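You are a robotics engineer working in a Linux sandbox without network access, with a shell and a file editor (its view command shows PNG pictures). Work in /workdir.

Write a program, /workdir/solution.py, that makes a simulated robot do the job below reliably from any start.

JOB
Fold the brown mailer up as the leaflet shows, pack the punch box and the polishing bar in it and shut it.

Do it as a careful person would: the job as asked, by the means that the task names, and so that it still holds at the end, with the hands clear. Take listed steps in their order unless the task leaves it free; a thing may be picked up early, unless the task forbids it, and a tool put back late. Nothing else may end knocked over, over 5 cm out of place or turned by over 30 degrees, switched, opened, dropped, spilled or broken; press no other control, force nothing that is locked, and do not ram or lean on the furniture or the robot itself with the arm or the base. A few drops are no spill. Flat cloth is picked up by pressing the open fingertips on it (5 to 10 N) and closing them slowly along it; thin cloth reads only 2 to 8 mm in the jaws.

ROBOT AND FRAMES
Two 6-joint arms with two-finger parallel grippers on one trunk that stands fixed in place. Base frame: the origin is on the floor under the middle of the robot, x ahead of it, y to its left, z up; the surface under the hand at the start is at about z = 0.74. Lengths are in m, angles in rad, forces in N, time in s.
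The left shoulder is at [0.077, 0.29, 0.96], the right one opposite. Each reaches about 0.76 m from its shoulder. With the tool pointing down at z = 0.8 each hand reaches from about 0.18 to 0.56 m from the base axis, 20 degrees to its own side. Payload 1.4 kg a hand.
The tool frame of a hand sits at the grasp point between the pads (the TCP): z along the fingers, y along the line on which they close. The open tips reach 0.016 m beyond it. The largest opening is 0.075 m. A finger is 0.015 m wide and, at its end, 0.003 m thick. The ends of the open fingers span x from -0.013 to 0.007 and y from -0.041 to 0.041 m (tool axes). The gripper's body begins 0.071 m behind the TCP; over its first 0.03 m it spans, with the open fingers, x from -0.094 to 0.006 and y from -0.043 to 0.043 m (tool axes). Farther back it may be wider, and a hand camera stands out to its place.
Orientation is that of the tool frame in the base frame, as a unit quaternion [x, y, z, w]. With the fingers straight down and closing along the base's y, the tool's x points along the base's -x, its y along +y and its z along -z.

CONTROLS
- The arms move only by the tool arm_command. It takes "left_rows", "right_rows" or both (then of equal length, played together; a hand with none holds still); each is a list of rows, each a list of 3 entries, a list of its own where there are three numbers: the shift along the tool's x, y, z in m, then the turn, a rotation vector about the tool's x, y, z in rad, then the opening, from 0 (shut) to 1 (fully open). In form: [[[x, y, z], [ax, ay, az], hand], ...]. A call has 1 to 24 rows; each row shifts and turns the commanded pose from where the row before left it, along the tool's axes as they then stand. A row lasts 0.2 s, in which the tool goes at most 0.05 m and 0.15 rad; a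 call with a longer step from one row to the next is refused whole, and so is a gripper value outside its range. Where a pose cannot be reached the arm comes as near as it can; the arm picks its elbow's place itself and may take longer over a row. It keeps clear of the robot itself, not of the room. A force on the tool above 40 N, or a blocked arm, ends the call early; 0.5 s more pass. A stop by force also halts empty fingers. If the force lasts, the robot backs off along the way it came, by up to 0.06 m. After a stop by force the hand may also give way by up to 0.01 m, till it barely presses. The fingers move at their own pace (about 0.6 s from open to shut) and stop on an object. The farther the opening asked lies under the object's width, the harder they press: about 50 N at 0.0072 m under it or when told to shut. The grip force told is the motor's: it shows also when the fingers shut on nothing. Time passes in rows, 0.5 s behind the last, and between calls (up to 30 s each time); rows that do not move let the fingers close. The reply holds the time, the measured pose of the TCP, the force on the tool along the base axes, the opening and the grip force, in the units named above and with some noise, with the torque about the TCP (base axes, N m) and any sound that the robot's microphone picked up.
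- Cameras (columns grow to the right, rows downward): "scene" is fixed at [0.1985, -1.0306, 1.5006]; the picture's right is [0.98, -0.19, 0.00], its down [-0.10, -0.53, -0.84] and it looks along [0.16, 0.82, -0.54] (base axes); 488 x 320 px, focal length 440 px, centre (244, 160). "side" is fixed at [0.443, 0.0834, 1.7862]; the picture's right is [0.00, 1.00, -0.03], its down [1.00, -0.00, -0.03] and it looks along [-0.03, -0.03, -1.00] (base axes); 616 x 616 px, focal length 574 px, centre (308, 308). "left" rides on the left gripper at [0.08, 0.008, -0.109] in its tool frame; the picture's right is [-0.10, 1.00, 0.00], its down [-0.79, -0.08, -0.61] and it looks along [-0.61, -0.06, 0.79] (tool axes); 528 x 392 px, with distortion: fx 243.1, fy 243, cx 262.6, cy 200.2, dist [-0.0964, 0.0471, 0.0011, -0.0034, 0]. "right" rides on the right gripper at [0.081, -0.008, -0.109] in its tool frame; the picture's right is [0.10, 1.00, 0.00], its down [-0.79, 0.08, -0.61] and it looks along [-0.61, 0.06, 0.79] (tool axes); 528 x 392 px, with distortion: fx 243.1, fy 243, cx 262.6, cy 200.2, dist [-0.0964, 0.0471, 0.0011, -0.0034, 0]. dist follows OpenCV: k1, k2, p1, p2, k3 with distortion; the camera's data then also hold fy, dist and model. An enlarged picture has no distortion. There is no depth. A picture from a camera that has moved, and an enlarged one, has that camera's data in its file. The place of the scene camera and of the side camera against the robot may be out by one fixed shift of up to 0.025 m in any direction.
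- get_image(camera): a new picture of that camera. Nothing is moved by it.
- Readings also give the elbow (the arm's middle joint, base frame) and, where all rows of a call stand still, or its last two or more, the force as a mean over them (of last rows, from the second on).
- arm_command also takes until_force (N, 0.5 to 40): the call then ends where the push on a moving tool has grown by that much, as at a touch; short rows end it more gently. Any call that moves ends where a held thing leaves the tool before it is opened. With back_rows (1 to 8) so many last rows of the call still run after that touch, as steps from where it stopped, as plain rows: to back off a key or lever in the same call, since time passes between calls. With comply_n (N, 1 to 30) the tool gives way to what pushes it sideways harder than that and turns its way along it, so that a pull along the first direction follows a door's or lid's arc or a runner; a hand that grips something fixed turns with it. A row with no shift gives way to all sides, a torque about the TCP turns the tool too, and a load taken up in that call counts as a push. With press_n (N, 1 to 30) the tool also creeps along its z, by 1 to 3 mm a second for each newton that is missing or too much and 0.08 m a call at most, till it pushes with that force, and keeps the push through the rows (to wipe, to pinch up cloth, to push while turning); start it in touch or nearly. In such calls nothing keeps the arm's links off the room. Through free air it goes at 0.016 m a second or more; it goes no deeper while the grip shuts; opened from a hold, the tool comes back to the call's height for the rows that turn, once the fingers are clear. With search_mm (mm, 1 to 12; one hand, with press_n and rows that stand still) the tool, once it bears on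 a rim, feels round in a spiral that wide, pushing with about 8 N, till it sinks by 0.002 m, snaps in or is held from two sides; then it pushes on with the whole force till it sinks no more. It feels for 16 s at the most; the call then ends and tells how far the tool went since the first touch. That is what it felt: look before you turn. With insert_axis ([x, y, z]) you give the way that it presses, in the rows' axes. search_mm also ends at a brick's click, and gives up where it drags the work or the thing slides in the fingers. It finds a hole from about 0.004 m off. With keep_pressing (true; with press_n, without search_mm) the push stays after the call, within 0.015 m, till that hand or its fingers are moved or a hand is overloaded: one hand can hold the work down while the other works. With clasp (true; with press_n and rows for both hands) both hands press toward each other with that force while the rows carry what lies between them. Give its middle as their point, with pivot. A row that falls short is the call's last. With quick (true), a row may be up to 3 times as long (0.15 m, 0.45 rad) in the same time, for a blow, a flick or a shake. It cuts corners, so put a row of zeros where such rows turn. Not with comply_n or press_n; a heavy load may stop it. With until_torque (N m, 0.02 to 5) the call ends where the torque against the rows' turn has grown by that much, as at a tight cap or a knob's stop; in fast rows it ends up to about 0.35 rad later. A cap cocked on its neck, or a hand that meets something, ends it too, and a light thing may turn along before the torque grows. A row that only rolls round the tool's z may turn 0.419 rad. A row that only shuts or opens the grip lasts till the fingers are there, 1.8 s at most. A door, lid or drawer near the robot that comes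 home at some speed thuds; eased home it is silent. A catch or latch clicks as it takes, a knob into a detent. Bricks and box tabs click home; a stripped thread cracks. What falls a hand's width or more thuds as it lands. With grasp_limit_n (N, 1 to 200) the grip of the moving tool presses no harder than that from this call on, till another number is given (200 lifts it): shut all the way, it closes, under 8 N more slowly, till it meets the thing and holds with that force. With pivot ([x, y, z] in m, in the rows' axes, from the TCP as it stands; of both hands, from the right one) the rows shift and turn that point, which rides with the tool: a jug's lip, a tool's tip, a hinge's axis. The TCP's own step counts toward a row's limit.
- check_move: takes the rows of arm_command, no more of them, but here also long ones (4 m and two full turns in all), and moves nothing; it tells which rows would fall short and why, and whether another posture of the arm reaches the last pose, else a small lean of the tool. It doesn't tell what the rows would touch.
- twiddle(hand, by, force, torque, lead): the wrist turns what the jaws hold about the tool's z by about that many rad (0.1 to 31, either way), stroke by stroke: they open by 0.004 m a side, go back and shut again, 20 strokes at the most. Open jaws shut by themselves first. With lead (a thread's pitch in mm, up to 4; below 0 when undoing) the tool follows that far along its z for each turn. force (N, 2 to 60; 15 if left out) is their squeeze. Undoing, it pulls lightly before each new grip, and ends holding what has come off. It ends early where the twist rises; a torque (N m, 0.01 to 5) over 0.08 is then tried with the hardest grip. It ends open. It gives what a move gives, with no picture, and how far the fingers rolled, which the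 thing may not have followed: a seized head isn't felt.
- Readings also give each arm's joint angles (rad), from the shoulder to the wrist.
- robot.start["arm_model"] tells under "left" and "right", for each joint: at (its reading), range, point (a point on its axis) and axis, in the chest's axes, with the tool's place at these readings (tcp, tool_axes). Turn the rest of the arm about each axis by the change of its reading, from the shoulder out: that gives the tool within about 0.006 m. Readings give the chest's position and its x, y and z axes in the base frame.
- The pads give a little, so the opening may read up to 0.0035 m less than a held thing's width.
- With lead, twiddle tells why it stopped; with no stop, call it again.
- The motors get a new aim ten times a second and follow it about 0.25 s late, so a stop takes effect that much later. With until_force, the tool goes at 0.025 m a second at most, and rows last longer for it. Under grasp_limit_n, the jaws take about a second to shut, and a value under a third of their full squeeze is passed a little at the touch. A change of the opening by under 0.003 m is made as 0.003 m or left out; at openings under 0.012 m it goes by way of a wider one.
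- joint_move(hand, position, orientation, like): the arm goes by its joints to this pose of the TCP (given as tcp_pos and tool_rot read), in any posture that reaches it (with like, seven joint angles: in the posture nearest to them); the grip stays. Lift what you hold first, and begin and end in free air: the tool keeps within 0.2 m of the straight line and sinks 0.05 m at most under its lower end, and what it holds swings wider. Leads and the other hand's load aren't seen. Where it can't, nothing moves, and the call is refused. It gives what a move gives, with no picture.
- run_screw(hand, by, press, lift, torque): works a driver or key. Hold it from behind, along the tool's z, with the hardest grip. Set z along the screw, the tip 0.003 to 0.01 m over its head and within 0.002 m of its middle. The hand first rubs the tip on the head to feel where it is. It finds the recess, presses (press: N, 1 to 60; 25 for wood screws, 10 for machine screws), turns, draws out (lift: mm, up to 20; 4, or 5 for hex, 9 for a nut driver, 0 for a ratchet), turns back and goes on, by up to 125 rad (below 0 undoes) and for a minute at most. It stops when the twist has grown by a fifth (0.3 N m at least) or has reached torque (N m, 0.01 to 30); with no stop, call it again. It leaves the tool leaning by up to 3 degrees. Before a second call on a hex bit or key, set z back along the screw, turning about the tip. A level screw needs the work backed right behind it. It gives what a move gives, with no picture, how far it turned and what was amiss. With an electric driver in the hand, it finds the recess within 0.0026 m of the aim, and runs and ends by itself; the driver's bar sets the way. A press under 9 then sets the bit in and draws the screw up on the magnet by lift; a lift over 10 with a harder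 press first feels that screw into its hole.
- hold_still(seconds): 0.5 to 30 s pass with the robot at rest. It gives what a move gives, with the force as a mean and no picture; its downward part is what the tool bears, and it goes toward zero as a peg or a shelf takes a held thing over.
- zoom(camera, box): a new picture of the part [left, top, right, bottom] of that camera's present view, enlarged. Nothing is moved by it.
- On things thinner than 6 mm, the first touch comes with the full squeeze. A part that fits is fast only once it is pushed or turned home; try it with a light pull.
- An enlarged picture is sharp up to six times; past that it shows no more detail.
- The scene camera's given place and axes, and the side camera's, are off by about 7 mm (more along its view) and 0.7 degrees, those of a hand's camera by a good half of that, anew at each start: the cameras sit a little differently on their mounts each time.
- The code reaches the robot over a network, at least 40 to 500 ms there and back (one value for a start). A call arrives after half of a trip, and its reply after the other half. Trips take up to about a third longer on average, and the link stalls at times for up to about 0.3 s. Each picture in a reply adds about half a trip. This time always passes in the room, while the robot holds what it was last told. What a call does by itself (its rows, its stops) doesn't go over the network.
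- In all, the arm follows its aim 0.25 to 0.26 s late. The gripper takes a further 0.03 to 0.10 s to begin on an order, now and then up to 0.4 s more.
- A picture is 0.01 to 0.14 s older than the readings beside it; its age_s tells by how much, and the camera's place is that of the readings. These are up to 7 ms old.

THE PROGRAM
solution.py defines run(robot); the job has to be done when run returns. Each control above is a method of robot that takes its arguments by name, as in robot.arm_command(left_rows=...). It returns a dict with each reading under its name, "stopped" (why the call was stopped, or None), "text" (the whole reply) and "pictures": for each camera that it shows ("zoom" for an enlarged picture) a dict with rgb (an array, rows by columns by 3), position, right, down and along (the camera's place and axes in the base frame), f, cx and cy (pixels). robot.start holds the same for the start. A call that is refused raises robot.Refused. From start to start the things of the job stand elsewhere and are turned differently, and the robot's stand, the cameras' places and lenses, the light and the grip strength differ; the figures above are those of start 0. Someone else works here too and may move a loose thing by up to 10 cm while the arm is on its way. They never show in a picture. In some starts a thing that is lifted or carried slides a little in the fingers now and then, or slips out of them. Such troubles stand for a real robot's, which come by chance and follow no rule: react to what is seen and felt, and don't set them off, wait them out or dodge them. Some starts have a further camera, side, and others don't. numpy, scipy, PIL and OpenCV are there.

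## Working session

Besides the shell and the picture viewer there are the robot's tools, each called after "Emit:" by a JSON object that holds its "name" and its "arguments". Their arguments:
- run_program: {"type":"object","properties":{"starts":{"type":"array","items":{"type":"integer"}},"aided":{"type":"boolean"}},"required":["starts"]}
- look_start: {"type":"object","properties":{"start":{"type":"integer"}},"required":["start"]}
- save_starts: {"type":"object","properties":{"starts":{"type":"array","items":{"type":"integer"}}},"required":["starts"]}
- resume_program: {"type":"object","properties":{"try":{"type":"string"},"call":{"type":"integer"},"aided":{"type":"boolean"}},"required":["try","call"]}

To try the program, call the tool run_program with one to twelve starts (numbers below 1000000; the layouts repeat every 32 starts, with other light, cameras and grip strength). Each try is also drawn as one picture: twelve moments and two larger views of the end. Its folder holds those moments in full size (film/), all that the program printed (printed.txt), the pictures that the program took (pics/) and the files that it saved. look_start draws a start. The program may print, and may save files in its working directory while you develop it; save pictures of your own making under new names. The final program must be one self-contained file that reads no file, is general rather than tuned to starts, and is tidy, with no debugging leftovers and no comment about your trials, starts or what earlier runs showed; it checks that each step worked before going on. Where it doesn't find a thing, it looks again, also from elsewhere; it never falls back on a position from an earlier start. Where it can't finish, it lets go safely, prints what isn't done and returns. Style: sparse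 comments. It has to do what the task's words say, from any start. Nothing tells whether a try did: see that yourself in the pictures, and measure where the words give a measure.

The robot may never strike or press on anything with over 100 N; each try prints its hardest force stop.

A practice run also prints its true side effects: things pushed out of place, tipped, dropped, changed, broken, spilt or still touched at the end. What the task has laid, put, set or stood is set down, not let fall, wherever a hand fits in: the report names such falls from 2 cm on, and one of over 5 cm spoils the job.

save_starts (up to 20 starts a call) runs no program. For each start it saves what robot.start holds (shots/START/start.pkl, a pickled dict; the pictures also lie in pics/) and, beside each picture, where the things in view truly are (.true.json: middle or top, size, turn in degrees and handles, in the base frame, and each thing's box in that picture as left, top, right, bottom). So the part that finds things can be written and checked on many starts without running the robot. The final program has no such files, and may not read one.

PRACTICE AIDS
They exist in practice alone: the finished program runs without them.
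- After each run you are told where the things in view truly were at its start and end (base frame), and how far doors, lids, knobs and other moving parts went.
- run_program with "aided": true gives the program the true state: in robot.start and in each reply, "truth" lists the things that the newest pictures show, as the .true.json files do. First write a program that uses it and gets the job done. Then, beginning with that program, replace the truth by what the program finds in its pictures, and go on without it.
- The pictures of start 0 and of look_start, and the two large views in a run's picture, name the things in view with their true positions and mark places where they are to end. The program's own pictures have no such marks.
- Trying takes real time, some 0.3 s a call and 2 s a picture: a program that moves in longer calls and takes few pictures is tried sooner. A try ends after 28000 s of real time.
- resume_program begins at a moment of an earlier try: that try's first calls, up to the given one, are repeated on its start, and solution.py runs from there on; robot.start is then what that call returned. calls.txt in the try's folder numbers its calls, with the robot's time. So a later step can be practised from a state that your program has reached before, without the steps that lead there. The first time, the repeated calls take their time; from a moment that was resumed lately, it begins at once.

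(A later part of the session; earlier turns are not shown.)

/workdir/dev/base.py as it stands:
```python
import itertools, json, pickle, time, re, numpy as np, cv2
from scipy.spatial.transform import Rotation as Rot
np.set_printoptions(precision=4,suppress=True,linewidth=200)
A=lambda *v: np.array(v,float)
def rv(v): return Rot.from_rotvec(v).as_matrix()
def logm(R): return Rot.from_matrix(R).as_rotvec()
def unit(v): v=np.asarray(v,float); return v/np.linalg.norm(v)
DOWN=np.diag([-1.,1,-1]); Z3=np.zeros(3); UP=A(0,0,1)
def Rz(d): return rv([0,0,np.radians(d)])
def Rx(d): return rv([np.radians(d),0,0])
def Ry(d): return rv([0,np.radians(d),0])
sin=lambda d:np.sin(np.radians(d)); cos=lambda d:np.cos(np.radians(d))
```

View /workdir/pics/lay0.png

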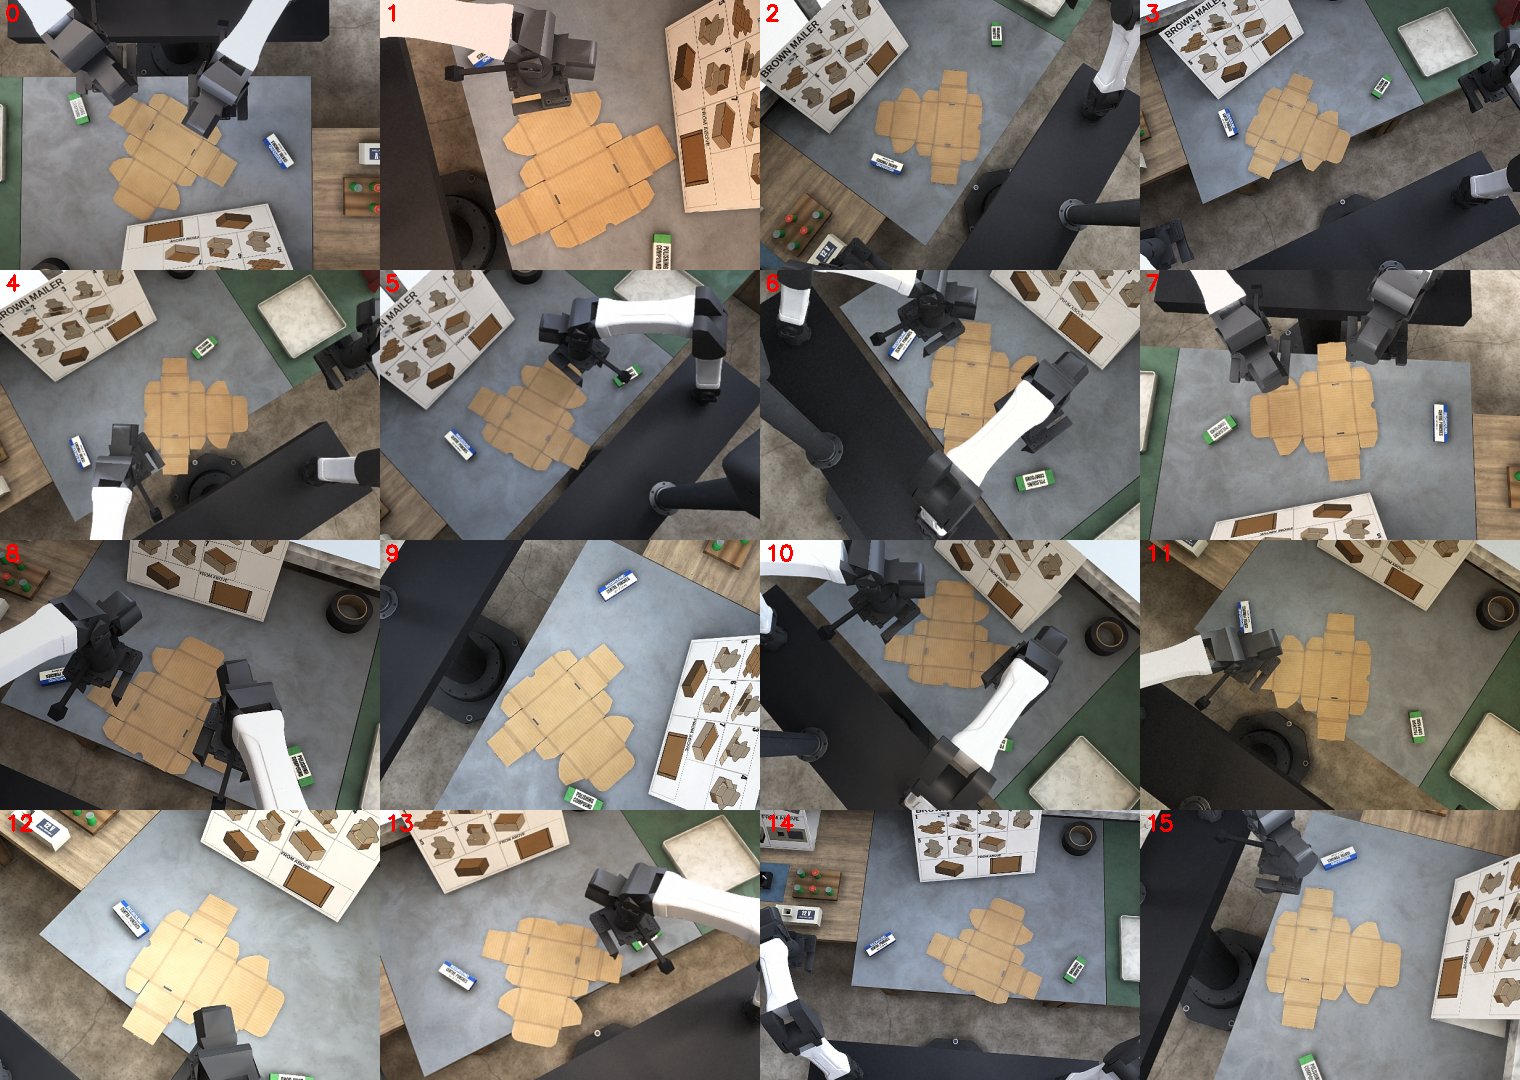

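```bash
cd /workdir; ls; wc -l dev/*.py *.py; cat mk.sh
```

```text
cal.pkl
col.pkl
col2.pkl
dev
dry.py
feas.py
geo.py
last.sh
lay.py
mk.sh
mont.py
old
ortho.py
pics
resume.pkl
runs
shots
solution.py
start0
summ.py
t.py
t2.py
t3.py
t5.py
    41 dev/aid.py
    24 dev/arm.py
    12 dev/base.py
    13 dev/box.py
     1 dev/cal15.py
    43 dev/calfit.py
    30 dev/kin.py
     0 dev/kin_head.py
    75 dev/lib.py
     6 dev/m.py
    71 dev/model.py
    83 dev/rig.py
   200 dev/steps.py
    48 dev/tb.py
    95 dry.py
    50 feas.py
    13 geo.py
    10 lay.py
    10 mont.py
    30 ortho.py
   471 solution.py
    11 summ.py
     9 t.py
    10 t2.py
    16 t3.py
    16 t5.py
  1388 total
#!/bin/bash
# mk.sh [-r run call] files...
cd /workdir; RES="RESUME={}"
if [ "$1" = -r ]; then RES=$(python3 - "$2" "$3" <<'P'
import sys,glob,pickle
L=pickle.load(open(glob.glob(f'runs/{sys.argv[1]}*/log.pkl')[0],'rb')); e=[e for e in L if e['state']['n']==int(sys.argv[2])][-1]
pickle.dump(e,open('resume.pkl','wb'))
print(f"class _R(dict):\n    def get(s,k,d): return pickle.loads({pickle.dumps(e['state'])!r})\nRESUME=_R()")
P
); shift 3; else rm -f resume.pkl; fi
(cat dev/base.py dev/kin.py dev/model.py dev/arm.py dev/cal15.py; echo "$RES"; cat dev/rig.py dev/aid.py "$@") > solution.py
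```

```bash
cd /workdir; cat dev/base.py dev/kin.py dev/model.py dev/arm.py
```

```text
import itertools, json, pickle, time, re, numpy as np, cv2
from scipy.spatial.transform import Rotation as Rot
np.set_printoptions(precision=4,suppress=True,linewidth=200)
A=lambda *v: np.array(v,float)
def rv(v): return Rot.from_rotvec(v).as_matrix()
def logm(R): return Rot.from_matrix(R).as_rotvec()
def unit(v): v=np.asarray(v,float); return v/np.linalg.norm(v)
DOWN=np.diag([-1.,1,-1]); Z3=np.zeros(3); UP=A(0,0,1)
def Rz(d): return rv([0,0,np.radians(d)])
def Rx(d): return rv([np.radians(d),0,0])
def Ry(d): return rv([0,np.radians(d),0])
sin=lambda d:np.sin(np.radians(d)); cos=lambda d:np.cos(np.radians(d))
SIDE={'left':1,'right':-1}
QLO=A(-2.583,-1.536,.035,-1.536,.035,-2.059); QHI=A(3.019,2.059,3.054,1.536,3.107,2.059)
UPPER,FORE,BEND,WRIST,TOOL=.264,.2522,.2402,.074,A(.0438,0,.1665)
def shoulder(h): return A(.06,.3*SIDE[h],.96)
def fk(h,q,links=False):
    s=SIDE[h]; a=-s*q[0]; e=A(np.cos(a),np.sin(a),0); n=A(-e[1],e[0],0); Z=A(0,0,1)
    d=lambda t:e*np.sin(t)+Z*np.cos(t)
    S=shoulder(h)+.02*e; E=S+UPPER*d(q[1]); J=E+FORE*d(q[1]+q[2]-BEND); t=q[1]+q[2]+q[3]; W=J+WRIST*d(t)
    k=d(t-np.pi/2)
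    R=np.stack([-k,n,d(t)],1)@rv([-s*(q[4]-np.pi/2),0,0])@rv([0,0,-s*q[5]])
    if links: return S,E,J,W,W+R@TOOL,R
    return W+R@TOOL,R
def ik(h,p,R):
    s=SIDE[h]; W=np.asarray(p)-R@TOOL-shoulder(h); a=np.arctan2(W[1],W[0])
    e=A(np.cos(a),np.sin(a),0); n=A(-e[1],e[0],0); z=R[:,2]
    q5=np.pi/2+s*np.arcsin(np.clip(z@n,-1,1)); t=np.arctan2(z@e,z[2])%(2*np.pi)
    r=np.hypot(W[0],W[1])-.02-WRIST*np.sin(t); hh=W[2]-WRIST*np.cos(t); L=np.hypot(r,hh)
    c=(L*L-UPPER**2-FORE**2)/(2*UPPER*FORE)
    if abs(c)>1: return None
    b=np.arccos(c); q2=np.arctan2(r,hh)-np.arctan2(FORE*np.sin(b),UPPER+FORE*c)
    k=e*np.sin(t-np.pi/2)+A(0,0,np.cos(t-np.pi/2)); y=np.cross(z,-k)
    return A(-s*a,q2,b+BEND,t-q2-b-BEND,q5,-s*np.arctan2(R[:,0]@y,R[:,0]@-k))
def margin(h,p,R):
    q=ik(h,p,R)
    return -9 if q is None else min(np.min(q-QLO),np.min(QHI-q),q[2]-BEND-.15)
def jac(h,q):
    p,R=fk(h,q); J=np.zeros((6,6))
    for i in range(6):
        d=np.zeros(6); d[i]=1e-5; p1,R1=fk(h,q+d); J[:3,i]=(p1-p)/1e-5; J[3:,i]=logm(R1@R.T)/1e-5
    return J
def mirror(half): return half+[(-u,v) for u,v in half[::-1]]
def build_panels():
    """name: (parent, hinge point, hinge axis, outline) of the flat blank, in mm."""
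    ear=[(75,50),(114,50),(117.5,53.5),(117.5,87.7),(93.5,102.5),(75,103.5)]
    notch=[(-11,-106.3),(-9.5,-100.8),(-5.5,-96.8),(0,-95.5)]
    P={'floor':(None,None,None,mirror([(78,-47.5),(78,47.5)])),
       'front':('floor',(0,-47.5),(-1,0),mirror([(-u,v) for u,v in notch[:3][::-1]]+[(75,-106.3),(75,-47.5)])),
       'back':('floor',(0,47.5),(1,0),mirror([(75,47.5),(75,106.5)])),
       'lid':('back',(0,106.5),(1,0),mirror([(67,106.5),(67,198)])),
       'tuck':('lid',(0,198),(1,0),mirror([(62,198),(62,229.5),(59.3,239.5),(52,246.8),(42,249.5)]))}
    for n,s in(('R',1),('L',-1)):
        side={'fear':('front',75,[(u,-v) for u,v in ear]),'bear':('back',75,ear),
              'outer':('floor',78,[(78,-48.6),(137.3,-48.6),(137.3,48.6),(78,48.6)]),
              'top':('outer'+n,137.3,[(137.3,-44.3),(144.2,-44.3),(144.2,44.3),(137.3,44.3)]),
              'inner':('top'+n,144.2,[(144.2,-44.3),(200.7,-41.5),(200.7,41.5),(144.2,44.3)]),
              'wing':('lid',67,[(67,107.5),(84.5,112),(101,125),(116.3,146.5),(116.3,172.5),(67,190)])}
        for k,(parent,u,poly) in side.items(): P[k+n]=(parent,(s*u,0),(0,-s),[(s*a,c) for a,c in poly])
    out={}
    for k,(parent,at,axis,poly) in P.items():
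        poly=np.array(poly,float)/1e3
        if np.sum(poly[:,0]*np.roll(poly[:,1],-1)-poly[:,1]*np.roll(poly[:,0],-1))<0: poly=poly[::-1]
        out[k]=(parent,at and A(*at,0)/1e3,axis and A(*axis,0),poly)
    return out
PANELS=build_panels(); NAMES=list(PANELS); HINGES=NAMES[1:]; HALF=.0015; TABLE=.74
def inside(poly,X,grow=0):
    a=poly[:,None]; c=np.roll(poly,-1,0)[:,None]; dy=c[...,1]-a[...,1]
    hit=((a[...,1]>X[:,1])!=(c[...,1]>X[:,1]))&(X[:,0]<a[...,0]+(X[:,1]-a[...,1])*(c[...,0]-a[...,0])/np.where(dy==0,1,dy))
    return hit.sum(0)%2==1
def edge_samples(step=.005):
    rows=[]
    for i,(k,(_,_,_,poly)) in enumerate(PANELS.items()):
        loops=[poly]
        if k=='floor': loops+=[A((s*71.3-2.4,-11),(s*71.3-2.4,11),(s*71.3+2.4,11),(s*71.3+2.4,-11))/1e3 for s in(1,-1)]
        for loop in loops:
            for a,c in zip(loop,np.roll(loop,-1,0)):
                L=np.linalg.norm(c-a); t=(c-a)/L; n=max(1,int(round(L/step)))
                for x in a+(c-a)*((np.arange(n)+.5)/n)[:,None]:
                    o=(x+A(t[1],-t[0])*.0004)[None]
                    crease=any(inside(q[3],o)[0] for kk,q in PANELS.items() if kk!=k)
                    tab=k[:5]=='inner' and abs(x[0])>.2 and abs(x[1])<.012
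                    if not tab: rows.append((i,*x,*t,crease))
    r=np.array(rows); z=np.zeros((len(r),1))
    return r[:,0].astype(int),np.hstack([r[:,1:3],z]),np.hstack([r[:,3:5],z]),r[:,5]>0
E_PANEL,E_POINT,E_DIR,E_CREASE=edge_samples()
def place(pose,angles):
    """Rotation and shift of each panel in the base frame."""
    Rs=[rv([0,0,pose[2]])]; ts=[A(pose[0],pose[1],TABLE+HALF)]
    for k,a in zip(HINGES,angles):
        parent,at,axis,_=PANELS[k]; j=NAMES.index(parent); r=rv(axis*a)
        Rs.append(Rs[j]@r); ts.append(ts[j]+Rs[j]@(at-r@at))
    return np.array(Rs),np.array(ts)
class Cam:
    def __init__(s,pic):
        s.p=np.array(pic['position']); s.R=Rot.from_matrix(np.stack([pic['right'],pic['down'],pic['along']],1)).as_matrix()
        s.f=A(pic['f'],pic.get('fy',pic['f'])); s.c=A(pic['cx'],pic['cy'])-.5; s.dist=pic.get('dist'); s.rgb=pic['rgb']; s.size=A(*s.rgb.shape[1::-1])
    def pixel(s,X):
        z=np.maximum(X[...,2:],1e-3); m=X[...,:2]/z
        if s.dist is not None:
            k1,k2,p1,p2,_=s.dist; x,y=m[...,0],m[...,1]; r=np.minimum(x*x+y*y,4); g=1+k1*r+k2*r*r
            m=np.stack([x*g+2*p1*x*y+p2*(r+2*x*x),y*g+p1*(r+2*y*y)+2*p2*x*y],-1)
        return m*s.f+s.c
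    def project(s,X): return s.pixel((X-s.p)@s.R)
def hidden(X,eye,Rs,ts,own=None,gap=.002):
    """Which of the points X lie behind a panel, and which have a panel behind them."""
    front=np.zeros(len(X),bool); behind=front.copy(); L=np.linalg.norm(X-eye,axis=1)
    for i,k in enumerate(NAMES):
        e=(eye-ts[i])@Rs[i]; d=(X-eye)@Rs[i]; t=(np.sign(e[2])*HALF-e[2])/np.where(np.abs(d[:,2])<1e-9,1e-9,d[:,2])
        hit=inside(PANELS[k][3],e[:2]+t[:,None]*d[:,:2])&(t>0)
        if own is not None: hit&=own!=i
        front|=hit&((1-t)*L>gap); behind|=hit&((1-t)*L<=gap)
    return front,behind
MOUNT={'left':(A(.080,.008,-.109),rv(np.radians([-28.45,-31.38,91.8]))),'right':(A(.080,-.008,-.1085),rv(np.radians([-30.58,-27.72,81.1])))}
def true_tool(h,c,q):
    p,R=fk(h,q+c[:6]); r=rv(c[9:12]); S=shoulder(h)
    return S+c[6:9]+r@(p-S),r@R
def true_ik(h,c,p,R):
    r=rv(c[9:12]).T; S=shoulder(h); q=ik(h,S+r@(p-S-c[6:9]),r@R)
    return None if q is None else q-c[:6]
def true_cam(h,c,q):
    p,R=true_tool(h,c,q); return p+R@(MOUNT[h][0]+c[12:15]),R@rv(c[15:18])@MOUNT[h][1]
def cam_q(h,p,R):
    R=R@MOUNT[h][1].T; return ik(h,p-R@MOUNT[h][0],R)
def tip_points(s): return A(*[(x,s*(37.5+y),z) for x,z,t in((7,16,2.6),(-4,16,2.6),(7,-8,6),(-25,-8,6)) for y in(0,t)])/1e3
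def finger_tips(h,cam,rgb):
    """Pixels of the two open fingertips in a hand's picture."""
    g=cv2.resize(rgb.max(2).astype('f4'),None,fx=4,fy=4,interpolation=cv2.INTER_LINEAR); out=[]
    for s in(-1,1):
        uv=cam.pixel((tip_points(s)-MOUNT[h][0])@MOUNT[h][1]); u,v=np.round((uv[0]+.5)*4).astype(int)
        m=np.zeros((104,120),'u1'); cv2.fillConvexPoly(m,cv2.convexHull(np.round(((uv+.5)*4-.5-[u-60,v-24])*16).astype('i4')),1,shift=4)
        k=np.ones((13,13),'u1'); inner=(m-cv2.erode(m,k)).astype('f4'); outer=(cv2.dilate(m,k)-m).astype('f4')
        w=g[v-124:v+180,u-160:u+160]; dark=np.percentile(w,4); w=np.clip((w-dark-20)/110,0,1).astype('f4')
        score=cv2.matchTemplate(w,outer/outer.sum()-inner/inner.sum(),cv2.TM_CCORR); _,best,_,at=cv2.minMaxLoc(score)
        if best<.4: return None
        out.append(uv[0]+(A(*at)-100)/4)
    return np.array(out)
```

```bash
cd /workdir; cat dev/rig.py dev/aid.py dev/cal15.py
```

```text
TIP=A(0,0,.016); KP=A(80,80,80,10,10,10); FRIC=A(.3,.55,.55,.06,.05,.05); L,R_='left','right'; OTHER={L:R_,R_:L}
class W:
    def __init__(s,p=None,R=None,g=None,F=None,a=None): s.p,s.R,s.g,s.F,s.a=p,R,g,F,a
def corner(R,n,g=0):
    """From the middle of the fingertips to their corner that lies farthest against the normal n."""
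    m=R.T@n; soft=lambda x:np.clip(x/.08,-1,1)
    return R@A(.0015-.0055*soft(m[0]),-(g*.0375+.003)*soft(m[1]),0)
class Rig:
    def __init__(s,robot):
        s.robot=robot; s.log=[]; s.cmd={}; s.nom={}; s.slack={}; s.truth={}; s.hint={}; s.r=robot.start
        for h in SIDE: s.sync(h)
        s.grip={h:min(1,s.r[h+'_opening']/.075) for h in SIDE}; s.n=0
        for k,v in RESUME.get(round(s.r['time'],1),{}).items(): setattr(s,k,v)
        if DRY: s.cmd={h:(lambda q:fk(h,q))(s.q_of(h,*s.nom[h][:2])) for h in SIDE}
        s.take(robot.start,0)
    def take(s,r,n=1):
        if 'left_tcp_pos' in r: s.r=r
        s.n+=n; s.truth={**s.truth,**{t['name'].replace('brown mailer ',''):t for t in r.get('truth',[])}}
        s.log.append(dict(state=dict(cmd=dict(s.cmd),nom=dict(s.nom),slack=dict(s.slack),grip=dict(s.grip),truth=s.truth,n=s.n),r={k:v for k,v in s.r.items() if k not in('pictures','text')},pics=r.get('pictures'),truth=r.get('truth')))
        if n and (x:={k:v for k,v in r.items() if not re.match('left[_ ]|right[_ ]|chest|time|stopped|text|truth|pictures|taken|.*times; it',k)}): print('EXTRA',str(x)[:300])
        return r
    def pose(s,h): return np.array(s.r[h+'_tcp_pos']),Rot.from_quat(s.r[h+'_tool_rot']).as_matrix()
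    def sync(s,h): s.cmd[h]=s.pose(h); s.nom[h]=(*s.tip(h),Z3); s.slack[h]=np.zeros(6)
    def q_of(s,h,tip,R):
        q=true_ik(h,CAL[h],tip-R@TIP,R)
        if q is None: raise RuntimeError(f'no ik {h} {tip}')
        return q
    def at(s,h,q):
        p,R=true_tool(h,CAL[h],q); return p+R@TIP,R
    def tip(s,h): return s.at(h,ik(h,*s.pose(h)))
    def Jt(s,h,q):
        J=jac(h,q); return J[:3]+np.cross(J[3:].T,fk(h,q)[1]@TIP).T
    def rows(s,h,pts):
        out=[]; q0=s.q_of(h,*s.nom[h][:2])
        for p,R,g,F,a in pts:
            q=s.q_of(h,p,R); s.slack[h]=np.clip(s.slack[h]+(q-q0)/.004,-1,1); q0=q
            qc=q+(s.Jt(h,q).T@F+.8*FRIC*s.slack[h])/KP
            if np.any(qc<QLO) or np.any(qc>QHI) or qc[2]<BEND+.1: raise RuntimeError(f'limit {h} {qc.round(2)} {p}')
            out.append((*fk(h,qc),g,a,F)); s.nom[h]=(p,R,F)
        return out
    def line(s,h,*wps,v=.03,w=.09,f=3):
        p,R,F=s.nom[h]; g=s.grip[h]; out=[]
        for wp in wps:
            if not isinstance(wp,W): wp=W(wp)
            p1=p if wp.p is None else wp.p; R1=R if wp.R is None else wp.R; F1=F if wp.F is None else np.array(wp.F,float); g=g if wp.g is None else wp.g
            d=logm(R.T@R1); n=int(np.ceil(max(1,np.linalg.norm(p1-p)/v,np.linalg.norm(d)/w,np.linalg.norm(F1-F)/f)-1e-6))
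            out+=[(p+(p1-p)*k/n,R@rv(d*k/n),g,F+(F1-F)*k/n,wp.a if k==n else None) for k in range(1,n+1)]; p,R,F=p1,R1,F1
        s.grip[h]=g; return s.rows(h,out)
    def swing(s,h,tip,R,g=None):
        q0=s.q_of(h,*s.nom[h][:2]); q1=s.q_of(h,tip,R); n=max(1,int(np.abs(q1-q0).max()/.115)); s.grip[h]=g=s.grip[h] if g is None else g
        while True:
            P=[s.at(h,q0+(q1-q0)*k/n) for k in range(n+1)]
            if all(np.linalg.norm(a[0]-c[0])<.036 and np.linalg.norm(logm(a[1].T@c[1]))<.115 for a,c in zip(P,P[1:])): return s.rows(h,[(*x,g,Z3,None) for x in P[1:]])
            n+=1
    def play(s,opt={},**paths):
        n=max(len(v) for v in paths.values()); paths={h:v+[v[-1]]*(n-len(v)) for h,v in paths.items()}
        for i in range(0,n,24):
            a={}; s.hint=[[v[k][3] for v in paths.values()] for k in range(i,min(n,i+24))]
            for h,v in paths.items():
                p,R=s.cmd[h]; rows=[]
                for p1,R1,g,*_ in v[i:i+24]:
                    rows.append([(R.T@(p1-p)).tolist(),logm(R.T@R1).tolist(),float(g)]); p,R=p1,R1
                a[h+'_rows']=rows; s.cmd[h]=(p,R)
            r=s.take(s.robot.arm_command(**a,**opt))
            if short:=[v for k,v in r.items() if 'out of reach' in k]: r['stopped']=r['stopped'] or str(short)
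            if r['stopped']:
                for h in SIDE: s.sync(h)
                raise RuntimeError('STOP '+r['stopped'])
        return r
    def go(s,h,*wps,**kw): return s.play(**{h:s.line(h,*wps,**kw)})
    def braced(s,h,*wps,**kw):
        o=OTHER[h]; F0=s.nom[h][2]; rows=s.line(h,*wps,**kw); p,R,F=s.nom[o]
        return s.play(**{h:rows,o:s.rows(o,[(p,R,s.grip[o],F-(r[4]-F0)*A(.8,.8,0),None) for r in rows])})
    def run(s,h,rows,**opt): return s.play(opt,**{h:rows})
    def wait(s,t): s.take(s.robot.hold_still(seconds=t))
    def pic(s,cam): return s.take(s.robot.get_image(camera=cam))['pictures'][cam]
    def zoom_at(s,c,name,P,half):
        u,v=c.project(P); k=c.f[0]*half/np.linalg.norm(P-c.p); Wd,H=c.size; kx=k*Wd/H
        return s.take(s.robot.zoom(camera=name,box=[int(max(0,u-kx)),int(max(0,v-k)),int(min(Wd,u+kx)),int(min(H,v+k))]))['pictures']['zoom']
    def force(s,h):
        q=ik(h,*s.pose(h)); tau=KP*(ik(h,*s.cmd[h])-q)
        return np.linalg.lstsq(s.Jt(h,q).T/FRIC[:,None],tau/FRIC,rcond=None)[0]
    def save(s): pickle.dump(s.log,open('log.pkl','wb'))
LONG={'front':'front wall','back':'back wall','lid':'lid','tuck':'tuck flap'}
for n_,w_ in(('L','left'),('R','right')): LONG.update({k+n_:w_+' '+v for k,v in dict(fear='front ear',bear='back ear',outer='outer wall',top='wall top',inner='inner wall',wing='lid wing').items()})
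class Box:
    """The mailer as the hand h sees it: w runs toward that hand's side, v toward the lid, in mm and degrees."""
    def __init__(s,h,pose,a,rock=0,lift=0):
        s.h,s.pose,s.a,s.m=h,tuple(pose),a,-SIDE[h]
        Rs,ts=place((*pose[:2],np.radians(pose[2])),np.radians([a[k] for k in HINGES]))
        o=ts[0]+Rs[0]@A(0,.0475,0); r=rv(-Rs[0][:,0]*np.radians(rock)); s.Rs,s.ts=r@Rs,o+(ts-o)@r.T+UP*lift/1e3
    def name(s,k): return k if k in PANELS else k+s.h[0].upper()
    def __getitem__(s,k): return s.a[s.name(k)]
    def to(s,pose=None,rock=0,lift=0,h=None,**a): return Box(h or s.h,pose or s.pose,{**s.a,**{s.name(k):v for k,v in a.items()}},rock,lift)
    def D(s,w,v,z,k='floor'): return s.Rs[NAMES.index(s.name(k))]@A(s.m*w,v,z)
    def P(s,w,v,z,k='floor'): return s.ts[NAMES.index(s.name(k))]+s.D(w,v,z,k)/1e3
    def grip(s,k,w,v,d,cam,g=None,F=None):
        z=s.D(cos(d),sin(d),0,k); x=cam*s.D(sin(d),-cos(d),0,k)
        return W(s.P(w,v,0,k),np.stack([x,np.cross(z,x),z],1),g,F,s.hint())
    def hint(s): return {**s.a,'pose':s.pose}
def aim(h,az,lean,roll=0): m=-SIDE[h]; return Rz(m*az)@Ry(-lean)@DOWN@Rz(m*roll)
def seen(b,h):
    t=b.truth['brown mailer']; return Box(h,(*t['centre'][:2],t['yaw']),{k:b.truth[v]['now'] if v in b.truth else 0 for k,v in LONG.items()})
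def show(b,tag,*hs):
    N=seen(b,R_); t=b.truth['brown mailer']; x=f"#{b.n} {tag} box {t['centre'][0]*1e3:.0f},{t['centre'][1]*1e3:.0f},{t['yaw']:.0f}"+(f" tilt{t['tilt']} z{t['centre'][2]*1e3-741:.0f}" if t['tilt'] else '')
    last=getattr(b,'shown',{}); x+=' '+' '.join(f"{k}={v:.0f}" for k,v in N.a.items() if abs(v-last.get(k,0))>1.5); b.shown={k:v if abs(v-last.get(k,0))>1.5 else last.get(k,0) for k,v in N.a.items()}
    R=Rz(t['yaw'])
    for h in hs: x+=f" |{h[0]} {((b.tip(h)[0]-N.ts[0])@R*1e3).round(0)} e{((b.tip(h)[0]-b.nom[h][0])@R*1e3).round(0)} F{(b.force(h)@R).round(1)} o{b.r[h+'_opening']*1e3:.0f}"
    print(re.sub(' +',' ',x.replace('. ',' ').replace('.]',']')).replace('[ ','['))
def run(robot):
    b=Rig(robot)
    try: main(b)
    except RuntimeError as e:
        if DRY: raise
        print('ERR',e)
    finally: b.save()
def hcam(b,h):
    c=Cam(b.log[0]['pics'][h] if b.log[0]['pics'] and h in b.log[0]['pics'] else b.pic(h)); c.p,c.R=true_cam(h,CAL[h],ik(h,*b.pose(h))); return c
def soft(b,f,*a,**k):
    try: return f(*a,**k)
    except RuntimeError as e:
        if 'STOP' not in str(e): raise
        print(e)
DRY=False
CAL={h:np.array(v) for h,v in {'left': [-0.00096, -0.00112, 0.0163, -0.03421, -0.00977, 0.08013, -0.00472, 0.00344, 0.00102, 0.00871, -0.00992, 0.00013, 0.00451, -0.00134, -0.00601, 0.00513, -0.00183, -0.00206], 'right': [-0.00482, 0.01405, 0.01044, 0.00627, -0.01284, -0.02703, 0.0035, 0.0026, 0.00265, -0.0089, -0.01806, -0.00068, 0.00207, 0.00247, -0.01137, -0.0028, -0.0048, -0.00146]}.items()}
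```

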